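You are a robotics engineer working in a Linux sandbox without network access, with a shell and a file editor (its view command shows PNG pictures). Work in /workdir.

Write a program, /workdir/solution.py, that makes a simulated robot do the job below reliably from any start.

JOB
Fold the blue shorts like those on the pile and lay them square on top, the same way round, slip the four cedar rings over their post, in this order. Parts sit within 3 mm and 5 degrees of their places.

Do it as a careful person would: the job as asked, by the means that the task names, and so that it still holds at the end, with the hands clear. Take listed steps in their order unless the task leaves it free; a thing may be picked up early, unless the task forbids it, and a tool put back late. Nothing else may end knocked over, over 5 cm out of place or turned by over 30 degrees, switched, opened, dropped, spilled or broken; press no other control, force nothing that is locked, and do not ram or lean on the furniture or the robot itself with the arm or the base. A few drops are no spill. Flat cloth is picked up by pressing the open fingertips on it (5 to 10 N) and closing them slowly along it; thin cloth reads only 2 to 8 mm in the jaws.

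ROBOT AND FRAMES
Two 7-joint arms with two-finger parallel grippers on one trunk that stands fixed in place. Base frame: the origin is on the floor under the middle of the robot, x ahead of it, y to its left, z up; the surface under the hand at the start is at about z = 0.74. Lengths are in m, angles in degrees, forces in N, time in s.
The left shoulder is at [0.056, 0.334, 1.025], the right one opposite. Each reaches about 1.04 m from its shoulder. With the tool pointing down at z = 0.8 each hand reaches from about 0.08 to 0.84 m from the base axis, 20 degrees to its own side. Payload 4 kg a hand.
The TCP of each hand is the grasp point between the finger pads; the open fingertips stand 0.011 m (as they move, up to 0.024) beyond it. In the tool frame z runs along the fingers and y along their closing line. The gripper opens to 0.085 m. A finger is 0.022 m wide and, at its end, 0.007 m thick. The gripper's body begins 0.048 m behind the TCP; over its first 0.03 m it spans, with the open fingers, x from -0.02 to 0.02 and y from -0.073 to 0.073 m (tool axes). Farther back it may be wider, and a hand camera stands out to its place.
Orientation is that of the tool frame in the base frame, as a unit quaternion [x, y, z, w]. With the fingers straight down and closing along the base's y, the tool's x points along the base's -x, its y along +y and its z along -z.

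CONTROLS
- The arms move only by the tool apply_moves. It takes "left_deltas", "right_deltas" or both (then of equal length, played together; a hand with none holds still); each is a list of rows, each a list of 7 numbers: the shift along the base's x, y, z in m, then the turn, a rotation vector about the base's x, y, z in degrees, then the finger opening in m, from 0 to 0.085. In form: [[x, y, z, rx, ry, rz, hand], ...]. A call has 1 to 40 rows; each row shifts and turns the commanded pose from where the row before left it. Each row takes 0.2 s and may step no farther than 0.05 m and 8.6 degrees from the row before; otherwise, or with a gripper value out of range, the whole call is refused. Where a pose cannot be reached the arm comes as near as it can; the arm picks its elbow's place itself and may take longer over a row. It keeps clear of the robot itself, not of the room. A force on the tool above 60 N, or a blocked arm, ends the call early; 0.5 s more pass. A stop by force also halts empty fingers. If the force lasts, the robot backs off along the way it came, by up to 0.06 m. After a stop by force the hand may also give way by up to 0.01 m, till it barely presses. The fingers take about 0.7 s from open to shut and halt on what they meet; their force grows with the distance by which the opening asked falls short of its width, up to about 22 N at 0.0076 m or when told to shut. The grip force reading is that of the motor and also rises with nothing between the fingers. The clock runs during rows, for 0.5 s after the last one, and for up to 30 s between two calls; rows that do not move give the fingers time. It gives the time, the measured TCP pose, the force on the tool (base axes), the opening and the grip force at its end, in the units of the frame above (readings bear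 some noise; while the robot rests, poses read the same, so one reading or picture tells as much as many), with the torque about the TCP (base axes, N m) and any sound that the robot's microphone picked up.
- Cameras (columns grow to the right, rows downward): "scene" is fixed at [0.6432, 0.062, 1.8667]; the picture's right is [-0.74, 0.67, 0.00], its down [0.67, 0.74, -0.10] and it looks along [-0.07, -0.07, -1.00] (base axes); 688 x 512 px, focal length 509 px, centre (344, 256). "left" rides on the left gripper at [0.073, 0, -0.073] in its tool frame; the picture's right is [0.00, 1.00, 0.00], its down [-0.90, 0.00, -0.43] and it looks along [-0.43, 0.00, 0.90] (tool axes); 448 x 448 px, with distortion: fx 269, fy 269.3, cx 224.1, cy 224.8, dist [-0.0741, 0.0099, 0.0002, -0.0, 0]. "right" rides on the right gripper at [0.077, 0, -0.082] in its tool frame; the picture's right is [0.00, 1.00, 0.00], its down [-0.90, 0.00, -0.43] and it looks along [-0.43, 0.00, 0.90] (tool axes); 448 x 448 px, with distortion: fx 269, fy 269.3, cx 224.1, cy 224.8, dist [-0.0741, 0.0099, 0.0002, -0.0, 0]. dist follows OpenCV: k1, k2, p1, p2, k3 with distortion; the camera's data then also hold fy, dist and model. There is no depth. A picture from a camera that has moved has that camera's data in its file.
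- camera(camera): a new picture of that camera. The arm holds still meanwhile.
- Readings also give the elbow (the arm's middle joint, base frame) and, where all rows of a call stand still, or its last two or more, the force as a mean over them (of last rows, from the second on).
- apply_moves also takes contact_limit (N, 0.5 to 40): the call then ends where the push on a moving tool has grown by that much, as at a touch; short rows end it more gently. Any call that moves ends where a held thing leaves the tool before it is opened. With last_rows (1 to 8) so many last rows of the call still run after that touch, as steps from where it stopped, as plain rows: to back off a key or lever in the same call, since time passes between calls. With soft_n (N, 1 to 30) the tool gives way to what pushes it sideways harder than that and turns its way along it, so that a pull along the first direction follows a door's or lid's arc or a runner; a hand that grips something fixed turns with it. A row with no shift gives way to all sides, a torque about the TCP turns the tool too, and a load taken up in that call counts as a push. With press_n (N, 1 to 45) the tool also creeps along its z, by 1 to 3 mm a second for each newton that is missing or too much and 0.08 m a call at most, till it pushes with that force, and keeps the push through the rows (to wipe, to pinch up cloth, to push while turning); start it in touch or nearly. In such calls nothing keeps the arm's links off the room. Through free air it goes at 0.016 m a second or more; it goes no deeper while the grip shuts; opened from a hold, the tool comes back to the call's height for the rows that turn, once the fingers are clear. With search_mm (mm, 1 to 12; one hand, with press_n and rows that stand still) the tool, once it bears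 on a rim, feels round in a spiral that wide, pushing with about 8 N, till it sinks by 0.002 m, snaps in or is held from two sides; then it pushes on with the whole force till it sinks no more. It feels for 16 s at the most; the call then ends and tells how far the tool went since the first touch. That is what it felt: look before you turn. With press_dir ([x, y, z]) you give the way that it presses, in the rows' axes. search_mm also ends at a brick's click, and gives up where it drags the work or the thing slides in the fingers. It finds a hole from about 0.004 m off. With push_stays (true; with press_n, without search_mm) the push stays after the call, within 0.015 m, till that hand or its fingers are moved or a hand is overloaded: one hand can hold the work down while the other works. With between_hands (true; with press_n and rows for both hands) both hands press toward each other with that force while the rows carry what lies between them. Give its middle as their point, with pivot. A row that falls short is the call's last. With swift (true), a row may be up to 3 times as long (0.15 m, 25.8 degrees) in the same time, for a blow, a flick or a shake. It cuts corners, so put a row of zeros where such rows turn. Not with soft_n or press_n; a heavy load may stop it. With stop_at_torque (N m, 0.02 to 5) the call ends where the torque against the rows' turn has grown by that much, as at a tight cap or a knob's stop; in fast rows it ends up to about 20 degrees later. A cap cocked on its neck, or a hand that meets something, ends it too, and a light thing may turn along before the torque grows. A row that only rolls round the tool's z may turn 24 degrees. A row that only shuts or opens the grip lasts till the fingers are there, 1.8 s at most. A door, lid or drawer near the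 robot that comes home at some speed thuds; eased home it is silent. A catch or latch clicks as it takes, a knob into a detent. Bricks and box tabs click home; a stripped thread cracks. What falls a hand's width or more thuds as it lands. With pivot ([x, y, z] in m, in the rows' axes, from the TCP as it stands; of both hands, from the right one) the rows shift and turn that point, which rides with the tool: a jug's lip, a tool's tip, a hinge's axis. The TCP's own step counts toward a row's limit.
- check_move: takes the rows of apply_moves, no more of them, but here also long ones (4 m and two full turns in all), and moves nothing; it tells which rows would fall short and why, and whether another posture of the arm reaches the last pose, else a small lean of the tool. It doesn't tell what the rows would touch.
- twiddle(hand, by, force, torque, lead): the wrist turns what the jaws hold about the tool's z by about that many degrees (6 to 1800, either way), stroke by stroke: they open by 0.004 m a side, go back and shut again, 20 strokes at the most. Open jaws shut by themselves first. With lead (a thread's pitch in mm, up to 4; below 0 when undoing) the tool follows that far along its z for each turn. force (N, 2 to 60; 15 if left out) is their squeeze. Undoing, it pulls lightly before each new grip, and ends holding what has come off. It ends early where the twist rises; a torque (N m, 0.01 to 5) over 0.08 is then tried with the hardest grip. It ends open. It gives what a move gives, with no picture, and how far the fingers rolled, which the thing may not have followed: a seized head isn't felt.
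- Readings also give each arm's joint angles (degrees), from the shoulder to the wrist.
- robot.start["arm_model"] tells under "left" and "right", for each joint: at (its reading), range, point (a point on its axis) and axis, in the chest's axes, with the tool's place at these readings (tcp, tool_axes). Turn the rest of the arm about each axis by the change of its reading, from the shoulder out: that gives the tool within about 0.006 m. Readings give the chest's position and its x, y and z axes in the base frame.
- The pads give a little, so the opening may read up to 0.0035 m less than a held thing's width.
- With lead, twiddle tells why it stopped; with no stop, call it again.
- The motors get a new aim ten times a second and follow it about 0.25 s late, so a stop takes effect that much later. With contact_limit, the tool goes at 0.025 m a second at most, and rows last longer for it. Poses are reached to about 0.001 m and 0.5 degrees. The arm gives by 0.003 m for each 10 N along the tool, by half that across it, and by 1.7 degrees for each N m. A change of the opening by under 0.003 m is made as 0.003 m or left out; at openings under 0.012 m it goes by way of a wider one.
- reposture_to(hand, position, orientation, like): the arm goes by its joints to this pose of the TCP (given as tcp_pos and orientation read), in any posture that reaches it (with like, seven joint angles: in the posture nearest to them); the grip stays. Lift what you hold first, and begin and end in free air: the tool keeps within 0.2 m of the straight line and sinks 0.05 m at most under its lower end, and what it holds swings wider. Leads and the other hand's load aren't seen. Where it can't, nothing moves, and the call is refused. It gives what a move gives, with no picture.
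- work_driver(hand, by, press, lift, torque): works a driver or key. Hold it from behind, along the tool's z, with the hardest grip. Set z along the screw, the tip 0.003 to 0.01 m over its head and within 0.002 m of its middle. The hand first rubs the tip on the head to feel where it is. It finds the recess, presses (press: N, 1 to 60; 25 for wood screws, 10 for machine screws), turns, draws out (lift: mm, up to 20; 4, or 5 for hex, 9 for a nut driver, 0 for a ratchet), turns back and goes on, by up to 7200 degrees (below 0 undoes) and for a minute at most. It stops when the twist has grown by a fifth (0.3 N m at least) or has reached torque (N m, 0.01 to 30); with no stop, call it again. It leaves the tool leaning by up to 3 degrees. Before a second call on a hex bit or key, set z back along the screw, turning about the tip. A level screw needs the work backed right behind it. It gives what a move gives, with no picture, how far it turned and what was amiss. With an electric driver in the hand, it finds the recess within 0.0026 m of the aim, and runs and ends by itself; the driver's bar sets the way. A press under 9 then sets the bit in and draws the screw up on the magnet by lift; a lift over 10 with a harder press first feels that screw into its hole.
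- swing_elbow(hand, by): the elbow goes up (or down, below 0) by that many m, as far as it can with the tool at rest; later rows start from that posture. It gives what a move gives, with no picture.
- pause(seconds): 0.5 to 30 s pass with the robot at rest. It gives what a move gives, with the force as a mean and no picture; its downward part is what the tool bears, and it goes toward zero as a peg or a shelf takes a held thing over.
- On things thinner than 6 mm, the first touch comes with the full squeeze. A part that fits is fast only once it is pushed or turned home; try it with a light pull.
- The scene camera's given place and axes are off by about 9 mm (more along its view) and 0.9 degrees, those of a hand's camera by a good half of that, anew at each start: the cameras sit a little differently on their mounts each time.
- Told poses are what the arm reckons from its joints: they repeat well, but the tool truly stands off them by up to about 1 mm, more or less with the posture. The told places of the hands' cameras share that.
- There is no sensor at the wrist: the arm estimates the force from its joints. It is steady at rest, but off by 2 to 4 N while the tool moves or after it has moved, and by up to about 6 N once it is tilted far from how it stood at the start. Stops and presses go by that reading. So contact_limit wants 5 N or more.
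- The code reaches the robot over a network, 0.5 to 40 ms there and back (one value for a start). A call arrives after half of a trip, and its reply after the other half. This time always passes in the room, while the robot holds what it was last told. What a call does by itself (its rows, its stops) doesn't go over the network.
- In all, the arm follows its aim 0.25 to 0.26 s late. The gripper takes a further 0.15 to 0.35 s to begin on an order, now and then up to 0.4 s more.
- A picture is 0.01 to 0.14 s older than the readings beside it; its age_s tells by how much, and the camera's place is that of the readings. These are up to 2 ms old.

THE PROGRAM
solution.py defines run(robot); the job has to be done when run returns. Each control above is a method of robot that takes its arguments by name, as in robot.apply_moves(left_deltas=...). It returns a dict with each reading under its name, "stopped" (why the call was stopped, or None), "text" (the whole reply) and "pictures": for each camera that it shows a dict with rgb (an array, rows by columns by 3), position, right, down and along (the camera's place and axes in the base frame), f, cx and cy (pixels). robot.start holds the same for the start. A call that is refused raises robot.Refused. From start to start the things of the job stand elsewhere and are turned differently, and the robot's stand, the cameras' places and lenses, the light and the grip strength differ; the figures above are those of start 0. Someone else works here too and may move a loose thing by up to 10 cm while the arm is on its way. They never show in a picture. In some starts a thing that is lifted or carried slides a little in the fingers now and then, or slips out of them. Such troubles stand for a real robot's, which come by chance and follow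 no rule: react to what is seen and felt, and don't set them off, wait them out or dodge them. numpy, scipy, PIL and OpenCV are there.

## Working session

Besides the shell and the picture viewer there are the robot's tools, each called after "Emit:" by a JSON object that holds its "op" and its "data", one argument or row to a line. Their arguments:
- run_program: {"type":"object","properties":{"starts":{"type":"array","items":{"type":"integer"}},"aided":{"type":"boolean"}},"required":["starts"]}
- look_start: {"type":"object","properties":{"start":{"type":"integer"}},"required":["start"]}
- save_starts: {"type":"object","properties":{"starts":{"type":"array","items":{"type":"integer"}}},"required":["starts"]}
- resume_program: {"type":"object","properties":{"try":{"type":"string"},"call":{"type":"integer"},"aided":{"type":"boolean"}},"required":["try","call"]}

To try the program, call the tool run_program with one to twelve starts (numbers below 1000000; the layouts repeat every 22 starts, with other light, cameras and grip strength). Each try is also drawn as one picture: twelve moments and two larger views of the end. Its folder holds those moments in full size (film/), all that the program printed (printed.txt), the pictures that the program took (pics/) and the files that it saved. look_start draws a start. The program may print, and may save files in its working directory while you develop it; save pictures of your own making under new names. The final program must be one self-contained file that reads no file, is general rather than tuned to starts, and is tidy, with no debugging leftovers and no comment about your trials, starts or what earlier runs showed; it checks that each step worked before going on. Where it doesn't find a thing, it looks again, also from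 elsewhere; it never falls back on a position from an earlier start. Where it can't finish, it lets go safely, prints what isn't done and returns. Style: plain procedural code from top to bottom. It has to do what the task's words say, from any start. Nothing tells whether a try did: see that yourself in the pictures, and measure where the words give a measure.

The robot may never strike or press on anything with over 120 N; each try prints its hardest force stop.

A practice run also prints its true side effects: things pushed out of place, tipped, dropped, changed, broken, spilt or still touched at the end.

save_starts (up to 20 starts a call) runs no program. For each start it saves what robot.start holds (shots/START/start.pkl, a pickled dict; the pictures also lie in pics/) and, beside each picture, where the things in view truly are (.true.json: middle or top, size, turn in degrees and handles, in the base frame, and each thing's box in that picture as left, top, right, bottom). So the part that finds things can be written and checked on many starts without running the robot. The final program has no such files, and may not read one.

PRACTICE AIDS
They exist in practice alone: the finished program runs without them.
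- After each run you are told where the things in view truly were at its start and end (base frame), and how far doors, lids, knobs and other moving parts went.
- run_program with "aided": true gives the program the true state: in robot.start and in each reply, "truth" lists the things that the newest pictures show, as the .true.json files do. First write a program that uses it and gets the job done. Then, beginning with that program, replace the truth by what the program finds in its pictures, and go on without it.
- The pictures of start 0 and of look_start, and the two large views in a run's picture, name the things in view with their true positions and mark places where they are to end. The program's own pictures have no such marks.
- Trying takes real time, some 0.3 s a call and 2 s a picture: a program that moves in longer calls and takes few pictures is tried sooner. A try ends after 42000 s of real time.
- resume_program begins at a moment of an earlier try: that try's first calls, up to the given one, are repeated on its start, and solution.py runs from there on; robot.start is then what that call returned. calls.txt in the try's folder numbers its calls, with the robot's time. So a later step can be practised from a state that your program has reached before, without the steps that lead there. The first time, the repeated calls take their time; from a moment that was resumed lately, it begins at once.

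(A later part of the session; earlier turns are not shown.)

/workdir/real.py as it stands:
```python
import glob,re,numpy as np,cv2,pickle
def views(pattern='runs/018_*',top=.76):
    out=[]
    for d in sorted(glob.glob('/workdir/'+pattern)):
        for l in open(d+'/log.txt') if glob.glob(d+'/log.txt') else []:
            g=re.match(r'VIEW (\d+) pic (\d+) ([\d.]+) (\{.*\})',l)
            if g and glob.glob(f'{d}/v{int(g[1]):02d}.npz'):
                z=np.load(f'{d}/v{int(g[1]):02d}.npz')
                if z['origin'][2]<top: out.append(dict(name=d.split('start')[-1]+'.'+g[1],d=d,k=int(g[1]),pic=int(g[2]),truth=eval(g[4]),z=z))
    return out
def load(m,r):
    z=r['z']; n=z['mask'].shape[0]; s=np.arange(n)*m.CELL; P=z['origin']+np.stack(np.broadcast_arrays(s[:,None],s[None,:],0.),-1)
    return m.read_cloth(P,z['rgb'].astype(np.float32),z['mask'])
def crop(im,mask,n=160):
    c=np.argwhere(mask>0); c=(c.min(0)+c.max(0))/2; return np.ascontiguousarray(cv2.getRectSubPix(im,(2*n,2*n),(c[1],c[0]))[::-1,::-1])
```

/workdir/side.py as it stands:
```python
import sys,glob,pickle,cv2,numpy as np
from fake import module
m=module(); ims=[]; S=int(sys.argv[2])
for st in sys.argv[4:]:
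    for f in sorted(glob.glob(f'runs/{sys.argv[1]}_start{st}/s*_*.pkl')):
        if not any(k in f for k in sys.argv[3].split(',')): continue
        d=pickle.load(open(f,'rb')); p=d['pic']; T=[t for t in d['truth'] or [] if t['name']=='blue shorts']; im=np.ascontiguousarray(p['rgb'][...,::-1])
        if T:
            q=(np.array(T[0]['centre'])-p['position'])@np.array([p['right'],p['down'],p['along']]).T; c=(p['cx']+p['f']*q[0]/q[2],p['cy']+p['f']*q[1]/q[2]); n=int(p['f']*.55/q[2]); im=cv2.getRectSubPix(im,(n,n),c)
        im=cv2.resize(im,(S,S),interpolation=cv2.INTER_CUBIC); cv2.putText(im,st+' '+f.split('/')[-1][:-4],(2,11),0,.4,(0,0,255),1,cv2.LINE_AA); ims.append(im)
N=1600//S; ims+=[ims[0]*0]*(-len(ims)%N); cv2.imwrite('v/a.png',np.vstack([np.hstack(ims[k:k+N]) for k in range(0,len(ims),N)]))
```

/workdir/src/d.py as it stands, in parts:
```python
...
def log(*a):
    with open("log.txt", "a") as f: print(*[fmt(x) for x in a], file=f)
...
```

```bash
cd /workdir && for s in 11 12 6 4 17 8; do echo == $s; grep "^VIEW\|^< find_waist" runs/023_start$s/log.txt | sed -e 's/ pic.*//' | paste -sd' ' | sed -e 's/VIEW/\nVIEW/g' | grep find_waist | cut -c1-230; done; cat t12.py | cut -c1-300
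```

```text
== 11
VIEW 4 < find_waist None 
VIEW 5 < find_waist {'ends': [[[0.659, -0.111, 0.745], [0.024, -1.0, -0.0]], [[0.644, 0.139, 0.745], [-0.045, 0.999, 0.0]]], 'whole': True, 'seam': None} 
VIEW 6 < find_waist {'ends': [[[0.455, 0.131, 0.745], [-0.864, -0.504, -0.0]], [[0.641, 0.263, 0.745], [0.749, 0.662, 0.0]]], 'whole': False, 'seam': [[0.542, 0.157, 0.745], [0.563, -0.827, -0.0]]} 
VIEW 7 < find_waist {'ends': [[[0.734, 0.305, 0.745], [-0.907, 0.421, -0.0]]], 'whole': False, 'seam': [[0.753, 0.273, 0.745], [-0.687, -0.727, -0.0]]} 
VIEW 8 < find_waist {'ends': [[[0.717, 0.327, 0.745], [-0.947, 0.321, -0.0]]], 'whole': False, 'seam': [[0.739, 0.298, 0.745], [-0.584, -0.812, -0.0]]} 
VIEW 9 < find_waist {'ends': [[[0.51, 0.06, 0.745], [-0.662, -0.749, -0.0]], [[0.642, 0.283, 0.745], [0.35, 0.937, 0.0]]], 'whole': False, 'seam': [[0.599, 0.129, 0.745], [0.88, -0.475, -0.0]]} 
VIEW 10 < find_waist {'ends': [], 'whole': False, 'seam': None} 
== 12
VIEW 4 < find_waist {'ends': [[[0.742, 0.024, 0.752], [0.5, 0.866, -0.0]]], 'whole': False, 'seam': None} 
VIEW 5 < find_waist {'ends': [[[0.755, 0.222, 0.745], [0.688, -0.726, 0.0]]], 'whole': False, 'seam': None} 
VIEW 6 < find_waist None 
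VIEW 7 < find_waist {'ends': [[[0.517, -0.015, 0.745], [-0.468, -0.884, -0.0]], [[0.632, 0.216, 0.745], [0.37, 0.929, 0.0]]], 'whole': False, 'seam': [[0.582, 0.063, 0.745], [0.885, -0.466, -0.0]]} 
VIEW 8 < find_waist {'ends': [[[0.684, 0.079, 0.745], [-0.923, -0.384, 0.0]]], 'whole': False, 'seam': None} 
VIEW 9 < find_waist None 
VIEW 10 < find_waist {'ends': [[[0.826, -0.217, 0.745], [-0.662, 0.749, 0.0]], [[0.524, -0.158, 0.745], [-1.0, -0.012, 0.0]]], 'whole': True, 'seam': [[0.682, -0.149, 0.745], [0.133, 0.991, 0.0]]} 
== 6
VIEW 4 < find_waist None 
VIEW 5 < find_waist {'ends': [[[0.636, -0.056, 0.745], [-0.664, -0.748, 0.0]]], 'whole': False, 'seam': None} 
VIEW 6 < find_waist {'ends': [], 'whole': False, 'seam': None} 
VIEW 7 < find_waist {'ends': [[[0.966, 0.29, 0.745], [0.549, 0.836, -0.0]], [[0.784, 0.032, 0.745], [-0.611, -0.792, 0.0]]], 'whole': True, 'seam': [[0.857, 0.176, 0.745], [-0.888, 0.461, -0.0]]} 
VIEW 8 < find_waist {'ends': [[[0.961, 0.019, 0.745], [0.926, 0.377, -0.0]], [[0.704, -0.13, 0.745], [-0.787, -0.617, 0.0]]], 'whole': True, 'seam': [[0.818, -0.018, 0.745], [-0.55, 0.835, -0.0]]} 
== 4
VIEW 4 < find_waist None 
VIEW 5 < find_waist {'ends': [[[0.638, 0.373, 0.745], [-0.15, 0.989, 0.0]]], 'whole': False, 'seam': None} 
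VIEW 6 < find_waist {'ends': [[[0.693, 0.377, 0.745], [-0.948, -0.318, -0.0]], [[1.024, 0.44, 0.745], [0.993, 0.12, 0.0]]], 'whole': False, 'seam': [[1.022, 0.417, 0.745], [-0.049, -0.999, -0.0]]} 
VIEW 7 < find_waist None 
VIEW 8 < find_waist None 
VIEW 9 < find_waist {'ends': [[[0.724, 0.394, 0.745], [-0.972, -0.236, -0.0]]], 'whole': False, 'seam': None} 
VIEW 10 < find_waist None 
VIEW 11 < find_waist {'ends': [], 'whole': False, 'seam': None} 
== 17
VIEW 4 < find_waist None 
VIEW 5 < find_waist {'ends': [[[0.625, 0.123, 0.745], [-0.207, 0.978, 0.0]]], 'whole': False, 'seam': None} 
VIEW 6 < find_waist {'ends': [[[0.62, 0.153, 0.745], [0.897, 0.442, -0.0]]], 'whole': False, 'seam': None} 
VIEW 7 < find_waist None 
VIEW 8 < find_waist {'ends': [[[0.692, 0.055, 0.745], [-0.761, -0.649, -0.0]], [[0.974, 0.219, 0.745], [0.929, 0.369, 0.0]]], 'whole': True, 'seam': None} 
VIEW 9 < find_waist {'ends': [[[0.411, 0.133, 0.745], [-0.878, -0.479, -0.0]], [[0.673, 0.289, 0.745], [0.835, 0.55, 0.0]]], 'whole': True, 'seam': [[0.563, 0.196, 0.745], [0.474, -0.881, -0.0]]} 
VIEW 11 < find_waist None 
== 8
VIEW 4 < find_waist None 
VIEW 5 < find_waist {'ends': [[[0.845, -0.148, 0.745], [0.915, -0.403, -0.0]]], 'whole': False, 'seam': None} 
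VIEW 6 < find_waist {'ends': [[[0.66, -0.011, 0.745], [0.988, -0.152, 0.0]], [[0.628, 0.117, 0.745], [-0.232, 0.973, 0.0]]], 'whole': False, 'seam': None} 
VIEW 7 < find_waist {'ends': [[[0.842, -0.184, 0.745], [0.837, -0.547, -0.0]]], 'whole': False, 'seam': None} 
VIEW 8 < find_waist {'ends': [[[0.844, -0.255, 0.745], [-0.328, 0.945, 0.0]], [[0.702, -0.233, 0.745], [-0.999, -0.05, 0.0]]], 'whole': False, 'seam': None} 
VIEW 9 < find_waist {'ends': [[[0.832, -0.232, 0.745], [-0.51, 0.86, 0.0]], [[0.556, -0.203, 0.745], [-0.995, 0.095, 0.0]]], 'whole': False, 'seam': [[0.713, -0.21, 0.745], [0.078, 0.997, 0.0]]} 
VIEW 10 < find_waist {'ends': [[[0.808, -0.218, 0.745], [-0.141, 0.99, 0.0]], [[0.538, -0.084, 0.745], [-0.96, 0.281, 0.0]]], 'whole': True, 'seam': [[0.691, -0.116, 0.745], [0.462, 0.887, 0.0]]} 
VIEW 11 < find_waist {'ends': [[[0.721, -0.246, 0.745], [-0.594, 0.804, 0.0]], [[0.43, -0.118, 0.745], [0.69, 0.723, -0.0]]], 'whole': True, 'seam': [[0.575, -0.136, 0.745], [0.46, 0.888, 0.0]]} 
import sys,real,cv2,numpy as np,pickle,collections
from fake import module
from multiprocessing import Pool
m=module(); m.now['pile']=(np.array([9,9,0.]),m.way(0)); V={r['d'].split('/')[-1][1:3]+'/'+r['name']:r for r in real.views('runs/0[12][0-9]_*') if r['k']>2 and r['truth'].get('own_corners') and '/022' not in r['d']}
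for r in V.values(): r['z']=dict(r['z'])
import os; FB=m.find_band
def job(n):
    r=V[n]; v=real.load(m,r); T=np.array(r['truth']['own_corners']); C=m.find_corners(v); f='/workdir/cache/band_'+n.replace('/','_')+'.pkl'
    if not os.path.exists(f): pickle.dump(FB(v),open(f,'wb'))
    m.find_band=lambda v:pickle.load(open(f,'rb')); w=m.find_waist(v,C)
    s=v['shade']; hp=s-cv2.GaussianBlur(s,(0,0),4); g=np.clip(150+hp*350+(s-np.median(s[v['mask']>0]))*150,0,255); g[v['mask']==0]=235
    im=cv2.cvtColor(g.astype(np.uint8),cv2.COLOR_GRAY2BGR); px=lambda p:tuple(int(round(x)) for x in ((np.array(p[:2])-v['points'][0,0,:2])/m.CELL)[::-1])
    for k,p in enumerate(T): cv2.circle(im,px(p),5,(0,160,0) if k<2 else (0,0,255),2)
    for p in w['band'][::3] if w else []: cv2.circle(im,px(p),1,(255,0,0),-1)
    for p,i,sw in C: cv2.circle(im,px(p-.01*i),2+int(2*sw),(200,0,200),-1)
    m.now.update(tries=0,released=[m.UP],dice=np.random.default_rng(0)); E=[e[0] for e in w['ends']] if w and w['whole'] else ([q[1:] for q in m.corner_pairs(v,C,w,.024)]+[[]])[0]
    for e in E: cv2.drawMarker(im,px(e),(0,140,255),cv2.MARKER_TILTED_CROSS,12,3)
    exposed=(m.sample(v,'distance',T[2:])>-.03).all() and m.span(T[2],T[3])>.12
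    said=bool(w and w['whole']); right=said and m.span(np.array(E)[:,None],T[2:]).min(0).max()<.055
    kind='hit' if right else 'wrong' if said and exposed else 'false' if said else 'miss' if exposed else 'none'
    lab=lambda p:'OoWwx'[np.argmin(np.r_[m.span(T,p),.06])]; two=''.join(sorted(lab(p) for p in E))
    if kind in('none','miss'): kind={'OW':'diag','ow':'diag','Ow':'side','Wo':'side','Ww':'ww','Oo':'oo'}.get(two,'other')
    if v['area']<.065 and r['k']==3: kind='heap'
    return n,kind,real.crop(im,v['mask'],160),(m.span(*E) if said else 0),bool(w and w['seam'])
if __name__=='__main__':
    with Pool(2) as p: R=p.map(job,list(V))
    print(collections.Counter(r[1] for r in R)); S=int(sys.argv[1]); N=int(sys.argv[2]); ims=[]
    for n,kind,im,d,s in sorted(R,key=lambda r:r[1]):
        if kind in sys.argv[3:] or kind+n[:2] in sys.argv[3:]: im=cv2.resize(im,(S,S),interpolation=cv2.INTER_AREA); cv2.putText(im,f"{n} {kind} {d:.2f}{'S'*s}",(2,11),0,.38,(0,0,200),1,cv2.LINE_AA); ims.append(im)
    ims+=[ims[0]*0]*(-len(ims)%N); cv2.imwrite('v/a.png',np.vstack([np.hstack(ims[k:k+N]) for k in range(0,len(ims),N)]))
```

```bash
cd /workdir && grep -A32 "^> stack" runs/023_start20/log.txt | grep -v PHOTO | cut -c1-420; grep -A16 "^> stack" runs/023_start3/log.txt | grep -v PHOTO | cut -c1-420;  grep -A22 "^> halve" runs/023_start17/log.txt | grep -v PHOTO | cut -c1-260
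```

```text
> stack real=2345 <view> [0.506, -0.224, 0.74] [0.711, 0.704, 0.0]
   move t=372.8 real=2379 l:[0.505, -0.226, 0.764] lean9 F[0.9, -0.4, 1.2] g0.0504 r:[0.692, -0.414, 0.76] lean6 F[0.2, 0.9, 4.9] g0.0708 
   move t=375.2 real=2432 l:[0.507, -0.23, 0.765] lean11 F[-16.3, 17.4, 9.6] g0.008 r:[0.674, -0.397, 0.769] lean13 F[0.1, 0.3, 7.7] g0.0032 
< grip True
> lay real=2432 right [0, [0.119, -0.666, 0.74], [-1.0, 0.01, 0.0]] 0.228 {'left': 0.255, 'right': 0.255} 0.793 45
   move t=377.5 real=2483 l:[0.499, -0.255, 1.042] lean75 F[0.4, -2.8, -0.1] g0.0027 r:[0.65, -0.441, 1.051] lean9 F[-1.3, 0.7, -0.7] g0.0024 
   move t=380.6 real=2546 l:[0.45, -0.538, 1.084] lean72 F[-0.6, -2.5, 0.9] g0.0027 r:[0.451, -0.786, 1.098] lean9 F[-0.9, 0.9, -1.2] g0.0024 
   MOVE! t=383.8 real=2623 l:[0.215, -0.533, 0.89] lean80 F[-0.1, -2.4, 1.2] g0.0027 r:[0.202, -0.786, 0.896] lean34 F[-0.5, 1.3, 0.9] g0.0024 ["left hand out of reach, approached as far as the arm can: row 9 (row 9: the arm would meet the robot's body; short by 0.01 m and 1.0 degrees)"]
   MOVE! t=385.3 real=2664 l:[0.215, -0.534, 0.89] lean80 F[0.5, -2.3, 0.8] g0.0027 r:[0.168, -0.786, 0.87] lean39 F[-0.4, 1.3, 0.2] g0.0024 ["left hand out of reach, approached as far as the arm can: row 1 (row 1: the arm would meet the robot's body; short by 0.039 m and 3.0 degrees)"]
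   move t=387.6 real=2706 l:[0.204, -0.465, 0.899] lean80 F[-0.4, -1.7, 2.8] g0.0853 r:[0.134, -0.827, 0.9] lean38 F[-0.1, 1.2, 0.9] g0.0853 
< lay True
< stack True
VIEW 10 pic 46 0.102 {'own_corners': [[0.424, -0.566, 0.741], [0.246, -0.838, 0.773], [0.419, -0.769, 0.751], [0.448, -0.51, 0.767]], 'neck': [0.467, -0.654, 0.742], 'top_z': 0.857, 'lies_open': 0.39}
TRUTH {'name': 'blue shorts', 'centre': [0.307, -0.64, 0.783], 'corners': [[0.21, -0.509, 0.77], [0.139, -0.813, 0.8], [0.418, -0.798, 0.751], [0.488, -0.52, 0.757]], 'top_z': 0.857, 'own_corners': [[0.424, -0.566, 0.741], [0.246, -0.838, 0.773], [0.419, -0.769, 0.751], [0.448, -0.51, 0.767]], 'lies_open': 0.39, 'neck': [0.467, -0.654, 0.742]}
PILEPOSE [0.108, -0.538, 0.74] [1.0, -0.01, -0.0]
   move t=416.8 real=2780 l:[0.195, -0.454, 0.9] lean82 F[0.6, -1.8, 1.8] g0.0853 
VARIANT [0.04, 0.055, 0.05, 'brush', 0]
VIEW 11 pic 50 0.03 {'own_corners': [[0.424, -0.566, 0.741], [0.246, -0.838, 0.773], [0.419, -0.769, 0.751], [0.448, -0.51, 0.767]], 'neck': [0.467, -0.654, 0.742], 'top_z': 0.857, 'lies_open': 0.39}
< find_waist None
> open_out real=2820 0.05
   move t=444.8 real=2865 l:[0.297, -0.466, 0.764] lean32 F[-0.2, -1.4, 0.6] g0.0504 r:[0.431, -0.761, 0.764] lean0 F[-0.1, 0.8, 6.1] g0.0508 
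   move t=446.2 real=2909 l:[0.296, -0.466, 0.766] lean32 F[-0.4, -1.0, 1.9] g0.0 r:[0.431, -0.763, 0.767] lean0 F[-1.7, -0.2, 11.0] g0.0048 
> stack real=2734 <view> [0.531, -0.205, 0.74] [0.736, 0.677, 0.0]
   move t=432.8 real=2772 l:[0.541, -0.221, 0.761] lean8 F[0.5, -0.2, 1.4] g0.0605 r:[0.712, -0.406, 0.759] lean6 F[-0.8, -0.3, 5.3] g0.0756 
   move t=439.5 real=2983 l:[0.558, -0.237, 0.774] lean14 F[2.1, -1.9, 7.2] g0.0043 r:[0.694, -0.385, 0.767] lean13 F[-0.7, 0.9, 7.0] g0.0067 
< grip True
> lay real=2983 right [0, [0.221, -0.66, 0.74], [-0.995, -0.097, -0.0]] 0.192 {'left': 0.255, 'right': 0.255} 0.778 45
   move t=442.0 real=3059 l:[0.544, -0.251, 1.019] lean72 F[-0.7, -2.2, -1.6] g0.0035 r:[0.679, -0.422, 1.038] lean10 F[0.8, 1.3, 0.0] g0.0065 
   move t=444.8 real=3137 l:[0.538, -0.515, 1.068] lean72 F[0.4, -1.8, -1.2] g0.0035 r:[0.561, -0.725, 1.082] lean10 F[-0.3, 0.3, -0.6] g0.0065 
   MOVE! t=447.6 real=3213 l:[0.247, -0.542, 0.845] lean80 F[0.4, -2.4, -2.0] g0.0035 r:[0.25, -0.758, 0.829] lean43 F[1.5, -0.1, 1.6] g0.0059 ["left hand out of reach, approached as far as the arm can: row 11 (row 11: the arm would meet the robot's body; short by 0.011 m and 1.0 degrees)"]
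> halve real=3672 right <ways> [[0.792, -0.138, 0.745], [0.691, -0.188, 0.745]]
> slide real=3672 right [0.792, -0.138, 0.745] [0.773, -0.147, 0.745]
   move t=470.4 real=3703 r:[0.794, -0.138, 0.87] lean12 F[1.3, 1.7, -0.5] g0.0 
   move t=473.6 real=3752 r:[0.774, -0.145, 0.815] lean6 F[1.7, 0.6, 0.7] g0.0 
< slide None
> slide real=3752 right [0.691, -0.188, 0.745] [0.71, -0.179, 0.745]
   move t=474.5 real=3755 r:[0.774, -0.146, 0.901] lean8 F[2.7, 2.4, -0.9] g0.0633 
   move t=478.1 real=3764 r:[0.691, -0.189, 0.87] lean0 F[2.0, 1.0, 0.9] g0.0 
   move t=480.6 real=3803 r:[0.71, -0.179, 0.814] lean0 F[1.7, 1.1, 0.0] g0.0 
< slide None
   move t=484.9 real=3813 r:[0.71, -0.179, 0.9] lean0 F[1.9, 0.5, 0.0] g0.0851 
   move t=491.0 real=3840 r:[0.742, -0.162, 0.754] lean0 F[1.4, 0.9, 3.3] g0.0851 l:[0.552, 0.215, 0.758] lean3 F[3.5, -0.1, 5.4] g0.0703 
   move t=494.4 real=3934 r:[0.742, -0.162, 0.768] lean0 F[0.6, 1.9, 6.0] g0.0032 l:[0.563, 0.192, 0.766] lean12 F[2.6, -2.6, 5.5] g0.0035 
< grip True
> tauten real=3934 0.15 0.445
   move t=495.5 real=3963 l:[0.563, 0.19, 0.907] lean12 F[3.7, -1.4, -0.9] g0.0035 r:[0.739, -0.16, 0.903] lean2 F[1.3, 2.4, -1.9] g0.0021 
   MOVE! t=498.5 real=4060 l:[0.556, 0.21, 0.91] lean12 F[6.4, -4.2, 0.6] g0.0035 r:[0.75, -0.177, 0.91] lean4 F[-1.0, 5.5, 0.1] g0.0021 ["stopped in row 11 (right hand): the force on the tool changed by as much as was asked; the commanded pose now lies on the
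< tauten 0.425
> lay real=4060 right [0.007, [0.61, 0.058, 0.74], [-0.707, 0.707, 0.0]] 0.425 {'right': 0.25, 'left': 0.19} 0.74 0
   move t=505.2 real=4229 l:[0.759, 0.209, 0.771] lean1 F[2.1, -5.1, 3.0] g0.0035 r:[0.464, -0.095, 0.773] lean1 F[3.5, 3.3, 3.2] g0.0021 
   move t=508.4 real=4297 l:[0.771, 0.259, 0.899] lean4 F[2.9, -0.1, 1.9] g0.0851 r:[0.412, -0.108, 0.897] lean1 F[1.0, 1.1, -0.2] g0.0851 
< lay True
< halve [0.707, 0.707, -0.0]
```

```bash
cd /workdir && python3 - <<'E'
import real,re
for r in real.views('runs/02[013]_*'):
    L=open(r['d']+'/log.txt').read(); pre=L[:L.index(f"VIEW {r['k']} ")].split('\nVIEW')[-1]
    op=re.findall(r'> (open_out|spread|halve|fold_across|stack|take_up|fetch)',pre)
    if op and op[-1] in('spread','halve','fold_across') and r['truth'].get('top_z'): print(r['d'][-11:].split('/')[-1],r['k'],op[-1],round(r['truth']['top_z']-.74,3),r['truth']['lies_open'],end=' | ')
E
cat strips.py | cut -c1-300
```

```text
020_start0 7 spread 0.037 0.9 | 020_start1 10 spread 0.031 0.89 | 020_start1 11 halve 0.043 0.5 | 020_start11 5 spread 0.029 0.92 | 020_start11 6 halve 0.042 0.49 | 020_start15 8 spread 0.058 0.83 | 020_start15 9 halve 0.042 0.49 | 020_start3 5 spread 0.032 0.91 | 020_start3 6 halve 0.034 0.48 | 020_start3 13 spread 0.034 0.85 | 020_start3 14 halve 0.032 0.47 | 020_start6 6 halve 0.037 0.5 | 020_start8 6 spread 0.04 0.87 | 020_start8 7 halve 0.047 0.47 | 023_start0 11 spread 0.029 0.92 | 023_start11 6 spread 0.042 0.75 | 023_start12 11 spread 0.038 0.74 | 023_start15 6 spread 0.034 0.85 | 023_start15 7 halve 0.047 0.48 | 023_start17 9 spread 0.026 0.9 | 023_start17 10 halve 0.051 0.54 | 023_start20 7 spread 0.039 0.85 | 023_start20 8 halve 0.048 0.5 | 023_start3 10 spread 0.038 0.91 | 023_start3 11 halve 0.033 0.5 | 023_start6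 8 spread 0.03 0.89 | 023_start6 9 halve 0.03 0.51 | 023_start8 11 spread 0.042 0.8 | 023_start8 12 halve 0.042 0.47 | 023_start9 7 spread 0.038 0.82 | 023_start9 8 halve 0.051 0.46 | import sys,real,cv2,numpy as np
from fake import module
m=module(); ims=[]; S=int(sys.argv[2])
for n in sys.argv[3:]:
    st,k=n.split('.'); r=[r for r in real.views(f'runs/{sys.argv[1]}_start{st}',.9) if r['k']==int(k)][0]; v=real.load(m,r)
    s=v['shade']; hp=s-cv2.GaussianBlur(s,(0,0),4); g=np.clip(150+hp*350+(s-np.median(s[v['mask']>0]))*100,0,255); g[v['mask']==0]=235
    im=cv2.cvtColor(g.astype(np.uint8),cv2.COLOR_GRAY2BGR); px=lambda p:tuple(int(round(x)) for x in ((np.array(p[:2])-v['points'][0,0,:2])/m.CELL)[::-1])
    for k,p in enumerate(r['truth'].get('own_corners') or []): cv2.circle(im,px(p),4,(0,160,0) if k<2 else (0,0,255),1)
    im=cv2.resize(real.crop(im,v['mask'],150),(S,S),interpolation=cv2.INTER_CUBIC); cv2.putText(im,n+f" z{r['truth'].get('top_z')}",(2,11),0,.4,(0,0,200),1,cv2.LINE_AA); ims.append(im)
N=1600//S; ims+=[ims[0]*0]*(-len(ims)%N); cv2.imwrite('v/a.png',np.vstack([np.hstack(ims[k:k+N]) for k in range(0,len(ims),N)]))
```

```bash
cd /workdir && python3 side.py 023 266 _carry 6 9
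```

```text
(no output)
```

View /workdir/v/a.png

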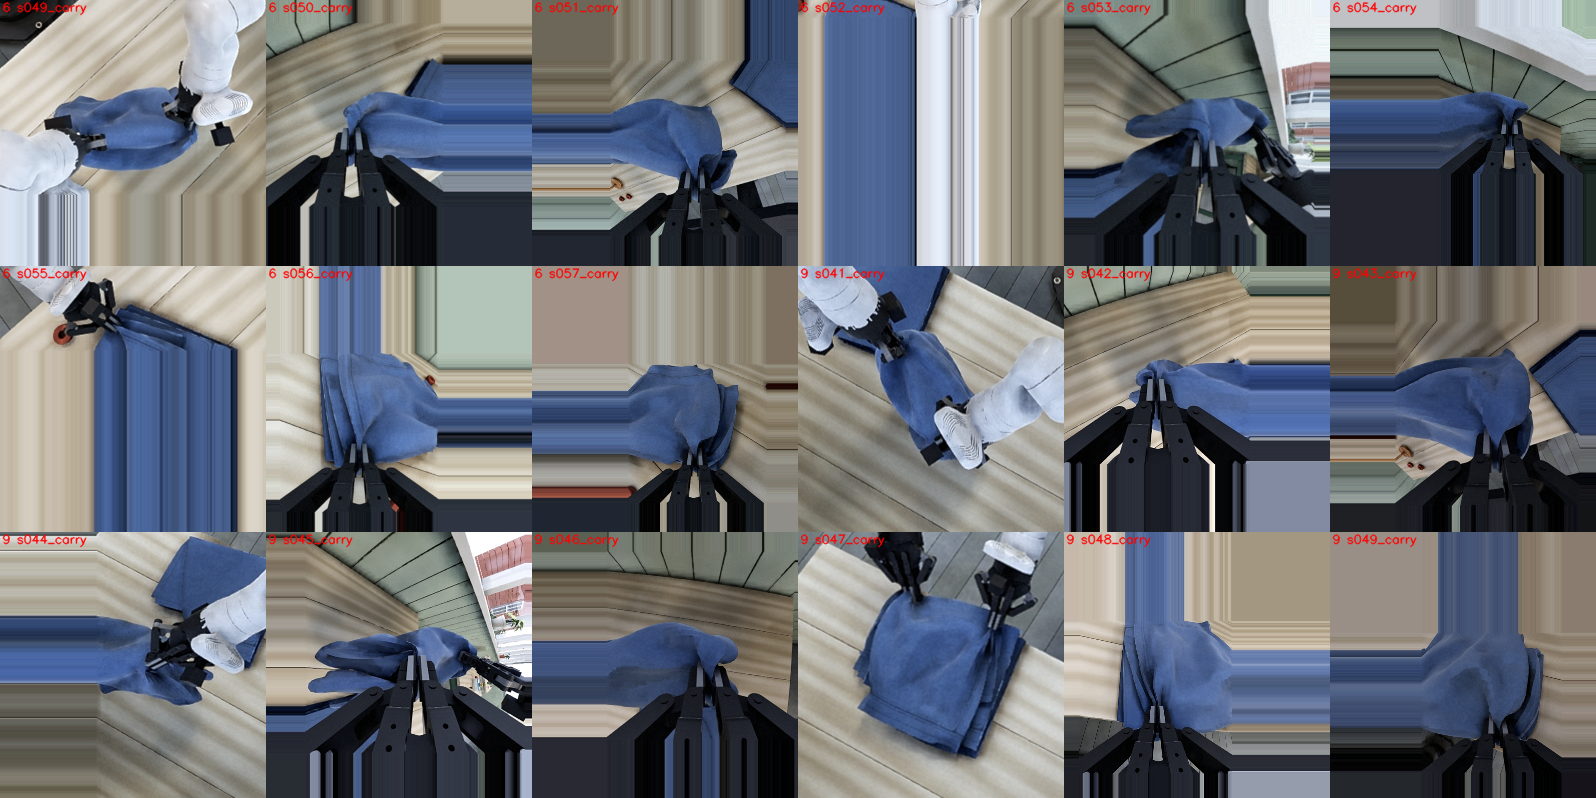

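```bash
cd /workdir && for s in 8 6 9 15 3 20; do echo == $s; grep "^PILE\|^BERTH\|^> stack\|^> lay.* 45$" runs/023_start$s/log.txt | cut -c1-200; done; grep -A22 "^> stack" runs/023_start8/log.txt | grep -v PHOTO | cut -c1-220; python3 strips.py 023 266 8.12 8.13 8.14 8.15 6.9 6.11 9.8 9.10 15.7 15.9 3.11 3.13
```

```text
== 8
BERTH [0.651, -0.489, 0.74] 24.625 from [0.731, -0.449, 0.74] 9.625
PILE [0.651, -0.489, 0.74] 24.625 guess [0.651, -0.489, 0.74] 24.625
PILE [0.651, -0.489, 0.74] 24.625 guess [0.651, -0.489, 0.74] 24.625
> stack real=6152 <view> [0.815, 0.131, 0.74] [0.794, -0.608, -0.0]
> lay real=6222 right [0, [0.541, -0.525, 0.74], [-0.909, -0.417, -0.0]] 0.21 {'left': 0.255, 'right': 0.255} 0.778 45
PILEPOSE [0.475, -0.41, 0.74] [0.909, 0.417, 0.0]
PILE [0.726, -0.445, 0.74] 14.476 guess [0.732, -0.448, 0.74] 12.269
PILE [0.727, -0.445, 0.74] 14.424 guess [0.734, -0.446, 0.74] 10.969
== 6
BERTH [0.736, -0.38, 0.74] 22.093 from [0.816, -0.34, 0.74] 14.593
PILE [0.737, -0.379, 0.74] 27.447 guess [0.736, -0.38, 0.74] 22.093
PILE [0.736, -0.38, 0.74] 27.615 guess [0.737, -0.379, 0.74] 27.447
> stack real=3918 <view> [0.817, 0.145, 0.74] [0.784, -0.621, -0.0]
> lay real=4230 right [0, [0.628, -0.42, 0.74], [-0.886, -0.464, -0.0]] 0.201 {'left': 0.255, 'right': 0.255} 0.778 45
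PILEPOSE [0.557, -0.31, 0.74] [0.886, 0.464, 0.0]
PILE [0.804, -0.326, 0.74] 21.811 guess [0.807, -0.324, 0.74] 21.462
PILE [0.803, -0.345, 0.74] 15.006 guess [0.807, -0.346, 0.74] 16.756
PILE [0.812, -0.341, 0.74] 15.711 guess [0.817, -0.339, 0.74] 14.94
== 9
BERTH [0.617, -0.453, 0.74] 5.464 from [0.816, -0.497, 0.74] -17.036
PILE [0.612, -0.455, 0.74] 10.517 guess [0.617, -0.453, 0.74] 5.464
PILE [0.611, -0.455, 0.74] 10.293 guess [0.612, -0.455, 0.74] 10.517
> stack real=2932 <view> [0.866, 0.005, 0.74] [0.784, -0.62, -0.0]
> lay real=3147 right [0, [0.497, -0.466, 0.74], [-0.984, -0.179, -0.0]] 0.182 {'left': 0.255, 'right': 0.255} 0.778 45
PILEPOSE [0.461, -0.335, 0.74] [0.984, 0.179, 0.0]
PILE [0.759, -0.478, 0.74] -11.151 guess [0.759, -0.478, 0.74] -11.151
PILE [0.816, -0.495, 0.74] -18.095 guess [0.816, -0.495, 0.74] -18.095
== 15
BERTH [0.67, -0.457, 0.74] 22.723 from [0.81, -0.454, 0.74] 0.223
PILE [0.676, -0.457, 0.74] 21.311 guess [0.67, -0.457, 0.74] 22.723
PILE [0.675, -0.458, 0.74] 21.381 guess [0.676, -0.457, 0.74] 21.311
> stack real=2539 <view> [0.576, 0.126, 0.74] [0.73, 0.684, 0.0]
> lay real=2770 right [0, [0.564, -0.489, 0.74], [-0.931, -0.365, -0.0]] 0.186 {'left': 0.255, 'right': 0.255} 0.778 45
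PILEPOSE [0.504, -0.369, 0.74] [0.931, 0.365, 0.0]
PILE [0.805, -0.449, 0.74] 0.554 guess [0.812, -0.451, 0.74] 2.689
== 3
BERTH [0.344, -0.649, 0.74] 5.319 from [0.329, -0.861, 0.74] -47.181
PILE [0.343, -0.766, 0.74] -35.319 guess [0.337, -0.74, 0.74] -17.181
PILE [0.352, -0.705, 0.74] -26.429 guess [0.344, -0.68, 0.74] -5.319
PILE [0.355, -0.68, 0.74] -24.624 guess [0.344, -0.652, 0.74] 3.571
PILE [0.301, -0.676, 0.74] 5.104 guess [0.32, -0.674, 0.74] 0.263
PILE [0.336, -0.658, 0.74] 5.379 guess [0.344, -0.649, 0.74] 5.319
PILE [0.336, -0.659, 0.74] 5.549 guess [0.336, -0.658, 0.74] 5.379
> stack real=2734 <view> [0.531, -0.205, 0.74] [0.736, 0.677, 0.0]
> lay real=2983 right [0, [0.221, -0.66, 0.74], [-0.995, -0.097, -0.0]] 0.192 {'left': 0.255, 'right': 0.255} 0.778 45
PILEPOSE [0.196, -0.527, 0.74] [0.995, 0.097, 0.0]
PILE [0.352, -0.808, 0.74] -10.981 guess [0.346, -0.804, 0.74] -17.236
PILE [0.322, -0.88, 0.74] -42.26 guess [0.316, -0.872, 0.74] -45.114
PILE [0.342, -0.845, 0.74] -44.918 guess [0.336, -0.864, 0.74] -45.782
PILE [0.331, -0.861, 0.74] -45.304 guess [0.33, -0.86, 0.74] -46.869
== 20
BERTH [0.225, -0.68, 0.74] -0.954 from [0.409, -0.808, 0.74] -45.954
PILE [0.29, -0.729, 0.74] -13.853 guess [0.287, -0.723, 0.74] -15.954
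PILE [0.234, -0.684, 0.74] -0.721 guess [0.225, -0.68, 0.74] -0.954
PILE [0.233, -0.684, 0.74] -0.596 guess [0.234, -0.684, 0.74] -0.721
> stack real=2345 <view> [0.506, -0.224, 0.74] [0.711, 0.704, 0.0]
> lay real=2432 right [0, [0.119, -0.666, 0.74], [-1.0, 0.01, 0.0]] 0.228 {'left': 0.255, 'right': 0.255} 0.793 45
PILEPOSE [0.108, -0.538, 0.74] [1.0, -0.01, -0.0]
PILE [0.351, -0.745, 0.74] -28.784 guess [0.351, -0.745, 0.74] -28.784
PILE [0.414, -0.803, 0.74] -45.732 guess [0.414, -0.803, 0.74] -45.732
> stack real=6152 <view> [0.815, 0.131, 0.74] [0.794, -0.608, -0.0]
   move t=595.8 real=6179 l:[0.811, 0.12, 0.768] lean20 F[-0.6, -0.8, 4.8] g0.0504 r:[0.652, -0.082, 0.763] lean7 F[-1.6, 0.9, 5.2] g0.0656 
   move t=598.3 real=6222 l:[0.801, 0.108, 0.769] lean22 F[0.5, -2.3, 6.8] g0.0083 r:[0.667, -0.064, 0.769] lean14 F[-3.1, -1.3, 10.3] g0.0064 
< grip True
> lay real=6222 right [0, [0.541, -0.525, 0.74], [-0.909, -0.417, -0.0]] 0.21 {'left': 0.255, 'right': 0.255} 0.778 45
   move t=600.1 real=6267 l:[0.797, 0.074, 1.035] lean29 F[-1.5, -3.6, 0.8] g0.0045 r:[0.685, -0.113, 1.034] lean12 F[-0.9, 0.3, -1.5] g0.0045 
   move t=603.1 real=6341 l:[0.788, -0.28, 1.073] lean62 F[0.7, -5.2, 2.3] g0.0045 r:[0.876, -0.481, 1.078] lean40 F[-2.1, 3.9, -0.1] g0.0045 
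   move t=606.3 real=6406 l:[0.483, -0.422, 0.809] lean51 F[2.5, -3.7, 6.3] g0.0045 r:[0.575, -0.628, 0.804] lean47 F[-0.1, 5.0, 5.9] g0.0048 
   move t=609.7 real=6448 l:[0.442, -0.394, 0.899] lean51 F[0.0, -1.4, 3.6] g0.0851 r:[0.568, -0.68, 0.897] lean46 F[-1.2, 1.3, 1.2] g0.0851 
< lay True
< stack True
VIEW 14 pic 60 0.078 {'own_corners': [[0.755, -0.564, 0.776], [0.735, -0.586, 0.777], [0.785, -0.472, 0.785], [0.763, -0.463, 0.773]], 'neck': [0.725, -0.326, 0.778], 'top_z': 0.82, 'lies_open': 0.3}
TRUTH {'name': 'blue shorts', 'centre': [0.628, -0.483, 0.786], 'corners': [[0.461, -0.431, 0.786], [0.599, -0.663, 0.786], [0.757, -0.592, 0.775], [0.722, -0.322, 0.786]], 'top_z': 0.82, 'own_corners': [[0.755, -0.564, 
PILEPOSE [0.475, -0.41, 0.74] [0.909, 0.417, 0.0]
```

View /workdir/v/a.png

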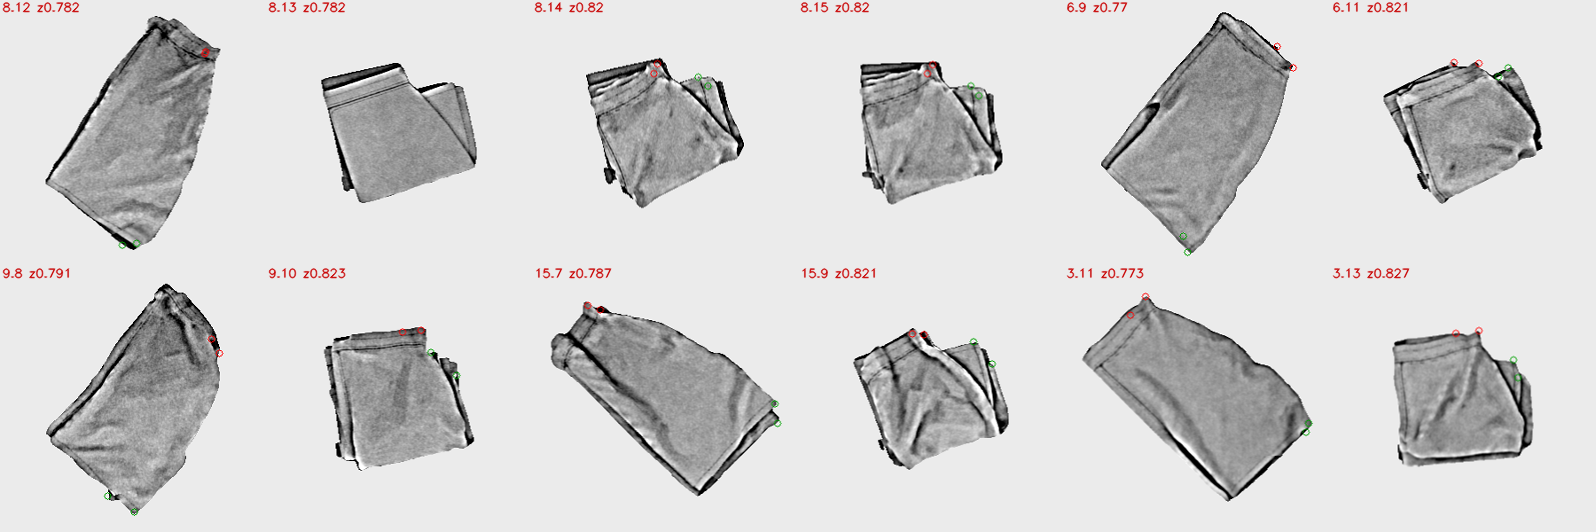

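```bash
cd /workdir && cat src/p.py && python3 - <<'E'
import pickle,cv2,numpy as np,re
ims=[]
for st,k in ((8,13),(6,10),(9,9),(15,8)):
    L=open(f'runs/023_start{st}/log.txt').read(); n=int(re.search(rf'VIEW {k} pic (\d+)',L)[1]); p=pickle.load(open(f'runs/023_start{st}/s{n:03d}.pkl','rb'))['pic']; ims.append(cv2.resize(p['rgb'][...,::-1],(400,400)))
    print(L[L.index(f'VIEW {k} '):].split('\n')[1])
cv2.imwrite('v/a.png',np.hstack(ims))
E
```

```text
# ---------------------------------------------------------------- pictures

def photo(hand):
    now["looked"] = hand
    return dict(now["robot"].camera(camera=hand)["pictures"][hand], camera=hand, gap=gap(hand))


def glance(hand, target, height, roll=0, above=15):
    """A picture of a point from as nearly overhead as the arm can, with the point so far above the picture's middle."""
    toward = way(outward(hand, target))
    for slant in np.radians(np.arange(0, 66, 3)):
        eye = target + height * (UP - np.tan(slant) * toward)
        rotation = turn(target - eye, -roll) * frame(target - eye, toward) * turn([0, 1, 0], 25.6 - above)
        p = eye - rotation.apply([0.075, 0, -0.078])
        if slack(hand, p, rotation) > 0.005:
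            break
    rise(hand)
    rest(other(hand))
    travel(hand, p, rotation)
    rest(other(hand))
    return photo(hand)


def mounted(picture, mount=None):
    """The camera's true place and axes (rows: right, down, along), given its mounting error."""
    mount = now["mount"][picture["camera"]] if mount is None else mount
    axes = np.array([picture["right"], picture["down"], picture["along"]])
    return picture["position"] + mount[:3] @ axes, Rotation.from_rotvec(mount[3:]).as_matrix() @ axes


def colours(picture, points, fingers=True):
    """The picture's colours at a grid of points in the room, and where it shows them."""
    eye, axes = mounted(picture)
    ray = (points - eye) @ axes.T
    seen = ray[..., 2] > 0.55 * np.linalg.norm(ray, axis=-1)
    x, y = (np.where(seen, ray[..., k] / np.maximum(ray[..., 2], 1e-6), 0) for k in (0, 1))
    k1, k2, p1, p2, k3 = picture.get("dist", np.zeros(5))
    r = x * x + y * y
    gain = 1 + k1 * r + k2 * r ** 2 + k3 * r ** 3
    column = picture["cx"] + picture["f"] * (x * gain + 2 * p1 * x * y + p2 * (r + 2 * x * x))
    row = picture["cy"] + picture.get("fy", picture["f"]) * (y * gain + p1 * (r + 2 * y * y) + 2 * p2 * x * y)
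    height, width = picture["rgb"].shape[:2]
    seen &= (column > 2) & (column < width - 2) & (row > 2) & (row < height - 2)
    if fingers and picture["camera"] in HANDS:
        between = abs(column - picture["cx"]) < 52
        seen &= row < (np.where(between, 355, 245) if picture["gap"] > 0.08 else 215)
    rgb = cv2.remap(np.asarray(picture["rgb"], np.float32), (column - 0.5).astype(np.float32),
                    (row - 0.5).astype(np.float32), cv2.INTER_CUBIC)
    return np.maximum(rgb, 0), seen


def grid(centre, half, cell):
    """A level square of points; rows run along x and columns along y."""
    steps = np.arange(-half, half, cell)
    return centre + np.stack(np.broadcast_arrays(steps[:, None], steps[None, :], 0.0), -1)


def tint(rgb, weights):
    return rgb @ np.float32(weights) / (rgb.sum(-1) + 20)


def blue(rgb):
    return tint(cv2.GaussianBlur(rgb, (0, 0), 0.7), [-1, 0, 1]) > 0.075


def disk(radius, cell):
    size = 2 * int(round(radius / cell)) + 1
    return cv2.getStructuringElement(cv2.MORPH_ELLIPSE, (size, size))


def opened(mask, radius, cell):
    return cv2.morphologyEx(mask.astype(np.uint8), cv2.MORPH_OPEN, disk(radius, cell)) > 0


def closed(mask, radius, cell):
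    return cv2.morphologyEx(mask.astype(np.uint8), cv2.MORPH_CLOSE, disk(radius, cell)) > 0


def blobs(mask, least):
    """The connected parts of a mask with at least so many cells, the largest first."""
    count, labels, stats, _ = cv2.connectedComponentsWithStats(mask.astype(np.uint8))
    return [labels == k for k in sorted(range(1, count), key=lambda k: -stats[k, 4]) if stats[k, 4] >= least]


# ---------------------------------------------------------------- seeing rings and post

def round_edge(picture, rough, radius, fingers=True):
    """Fit the outline of a level wooden disk, as thick as a ring, near a rough centre. None if it does not fit.

    Seen at a slant, the post's foot shows a plain edge only at its sides.
    """
    eye, _ = mounted(picture)
    rays = way(np.arange(0, 360, 4))
    centre, grown = np.array(rough, float), 0.0
    for width in (0.009, 0.004):
        slant = at(centre - eye) / (eye[2] - centre[2]) * RING_THICKNESS / 2
        offsets = np.linspace(-width, width, 41)
        reach = radius + grown + abs(rays @ slant)
        rgb, seen = colours(picture, centre + (reach[:, None] + offsets)[..., None] * rays[:, None], fingers)
        warm = cv2.GaussianBlur(rgb @ np.float32([2, -1, -1]), (9, 1), 0)
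        drop = warm[:, :-4] - warm[:, 4:]
        plain = (abs(rays @ unit(slant) - 0.3) < 0.55) | (radius == RING_RADIUS or span(slant, 0) < 0.002)
        good = plain & seen.all(1) & (drop.max(1) > 0.3 * np.median(drop.max(1)))
        if good.sum() < 0.6 * plain.sum():
            return None
        found, design = offsets[2:-2][drop.argmax(1)][good], np.c_[rays[good, :2], np.ones(good.sum())]
        fit = least_squares(lambda v: design @ v - found, np.zeros(3), loss="cauchy", f_scale=0.0005)
        centre += at(fit.x)
        grown += fit.x[2]
    return centre if np.median(abs(fit.fun)) < 0.0012 and abs(grown) < 0.2 * radius else None


def wooden_things(picture, centre, half):
    """The loose rings and the posts that a picture shows on the table around a point."""
    points = grid(at(centre, TABLE + RING_THICKNESS / 2), half, CELL)
    rgb, seen = colours(picture, points)
    seen &= off_table(points, -0.01) == 0
    if not seen.any():
        return {"ring": [], "post": []}
    rgb = cv2.GaussianBlur(rgb, (0, 0), 1)
    warm, red = tint(rgb, [1, 0, -1]), tint(rgb, [1, -2, 1])
    wood = seen & (warm > np.percentile(warm[seen], 70) + 0.07) & (warm > 0.08)
    posts = [round_edge(picture, points[blob].mean(0), POST_RADIUS)
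             for blob in blobs(opened(closed(wood, 0.006, CELL), 0.03, CELL), 1)]
    rings = [round_edge(picture, points[blob].mean(0), RING_RADIUS)
             for blob in blobs(opened(closed(wood & (red > 0.08), 0.012, CELL), 0.012, CELL), 1)]
    posts = [p for p in posts if p is not None]
    return {"ring": [r for r in rings if r is not None and all(span(r, p) > 0.058 for p in posts)], "post": posts}


def groups(points, within):
    """Indices of the points that lie together, the largest group first."""
    found = []
    for k, p in enumerate(points):
        near = [g for g in found if span(p, np.mean([points[j] for j in g], 0)) < within]
        near[0].append(k) if near else found.append([k])
    return sorted(found, key=len, reverse=True)


def calibrate(hand, target):
    """Look at a ring in several ways, and find the mounting error with which all sightings fall on one spot."""
    sightings = []
    for height, roll, above in ((0.42, -40, -10), (0.26, -75, 10), (0.26, 0, 30), (0.26, 0, -12), (0.26, 75, 10), (0.42, 40, 25)):
        picture = glance(hand, target, height, roll, above)
        eye, axes = mounted(picture)
        for found in wooden_things(picture, target, 0.3).values():
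            sightings += [(picture, axes @ (p - eye)) for p in found]

    def spots(mount):
        rays = [(eye, ray @ axes) for picture, ray in sightings for eye, axes in [mounted(picture, mount)]]
        return np.array([eye + ray * (TABLE + RING_THICKNESS / 2 - eye[2]) / ray[2] for eye, ray in rays])

    def misses(mount):
        points = spots(mount)[:, :2]
        apart = [(points[g] - np.average(points[g], 0, weights[g] ** 2)) * weights[g, None] for g in same]
        return np.concatenate([np.concatenate(apart).ravel(), mount / [0.005, 0.005, 0.015, 0.008, 0.008, 0.008]])

    weights = np.array([1 / (0.0002 + 0.002 * ray @ ray) for _, ray in sightings])
    same = [g for g in groups(spots(now["mount"][hand]), 0.035) if len(g) > 1]
    if not same or len(same[0]) < 4:
        return False
    rough = least_squares(misses, np.zeros(6), loss="soft_l1", x_scale=0.005).x
    now["mount"][hand] = least_squares(misses, rough, loss="cauchy", f_scale=2, x_scale=0.005).x
    return True
< fit_shape [[0.485, -0.396, 0.74], [0.944, 0.331, 0.0], 0.033]
< fit_shape [[0.557, -0.31, 0.74], [0.886, 0.464, 0.0], 0.011]
< fit_shape [[0.461, -0.335, 0.74], [0.984, 0.179, 0.0], 0.011]
< fit_shape [[0.504, -0.369, 0.74], [0.931, 0.365, 0.0], 0.011]
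```

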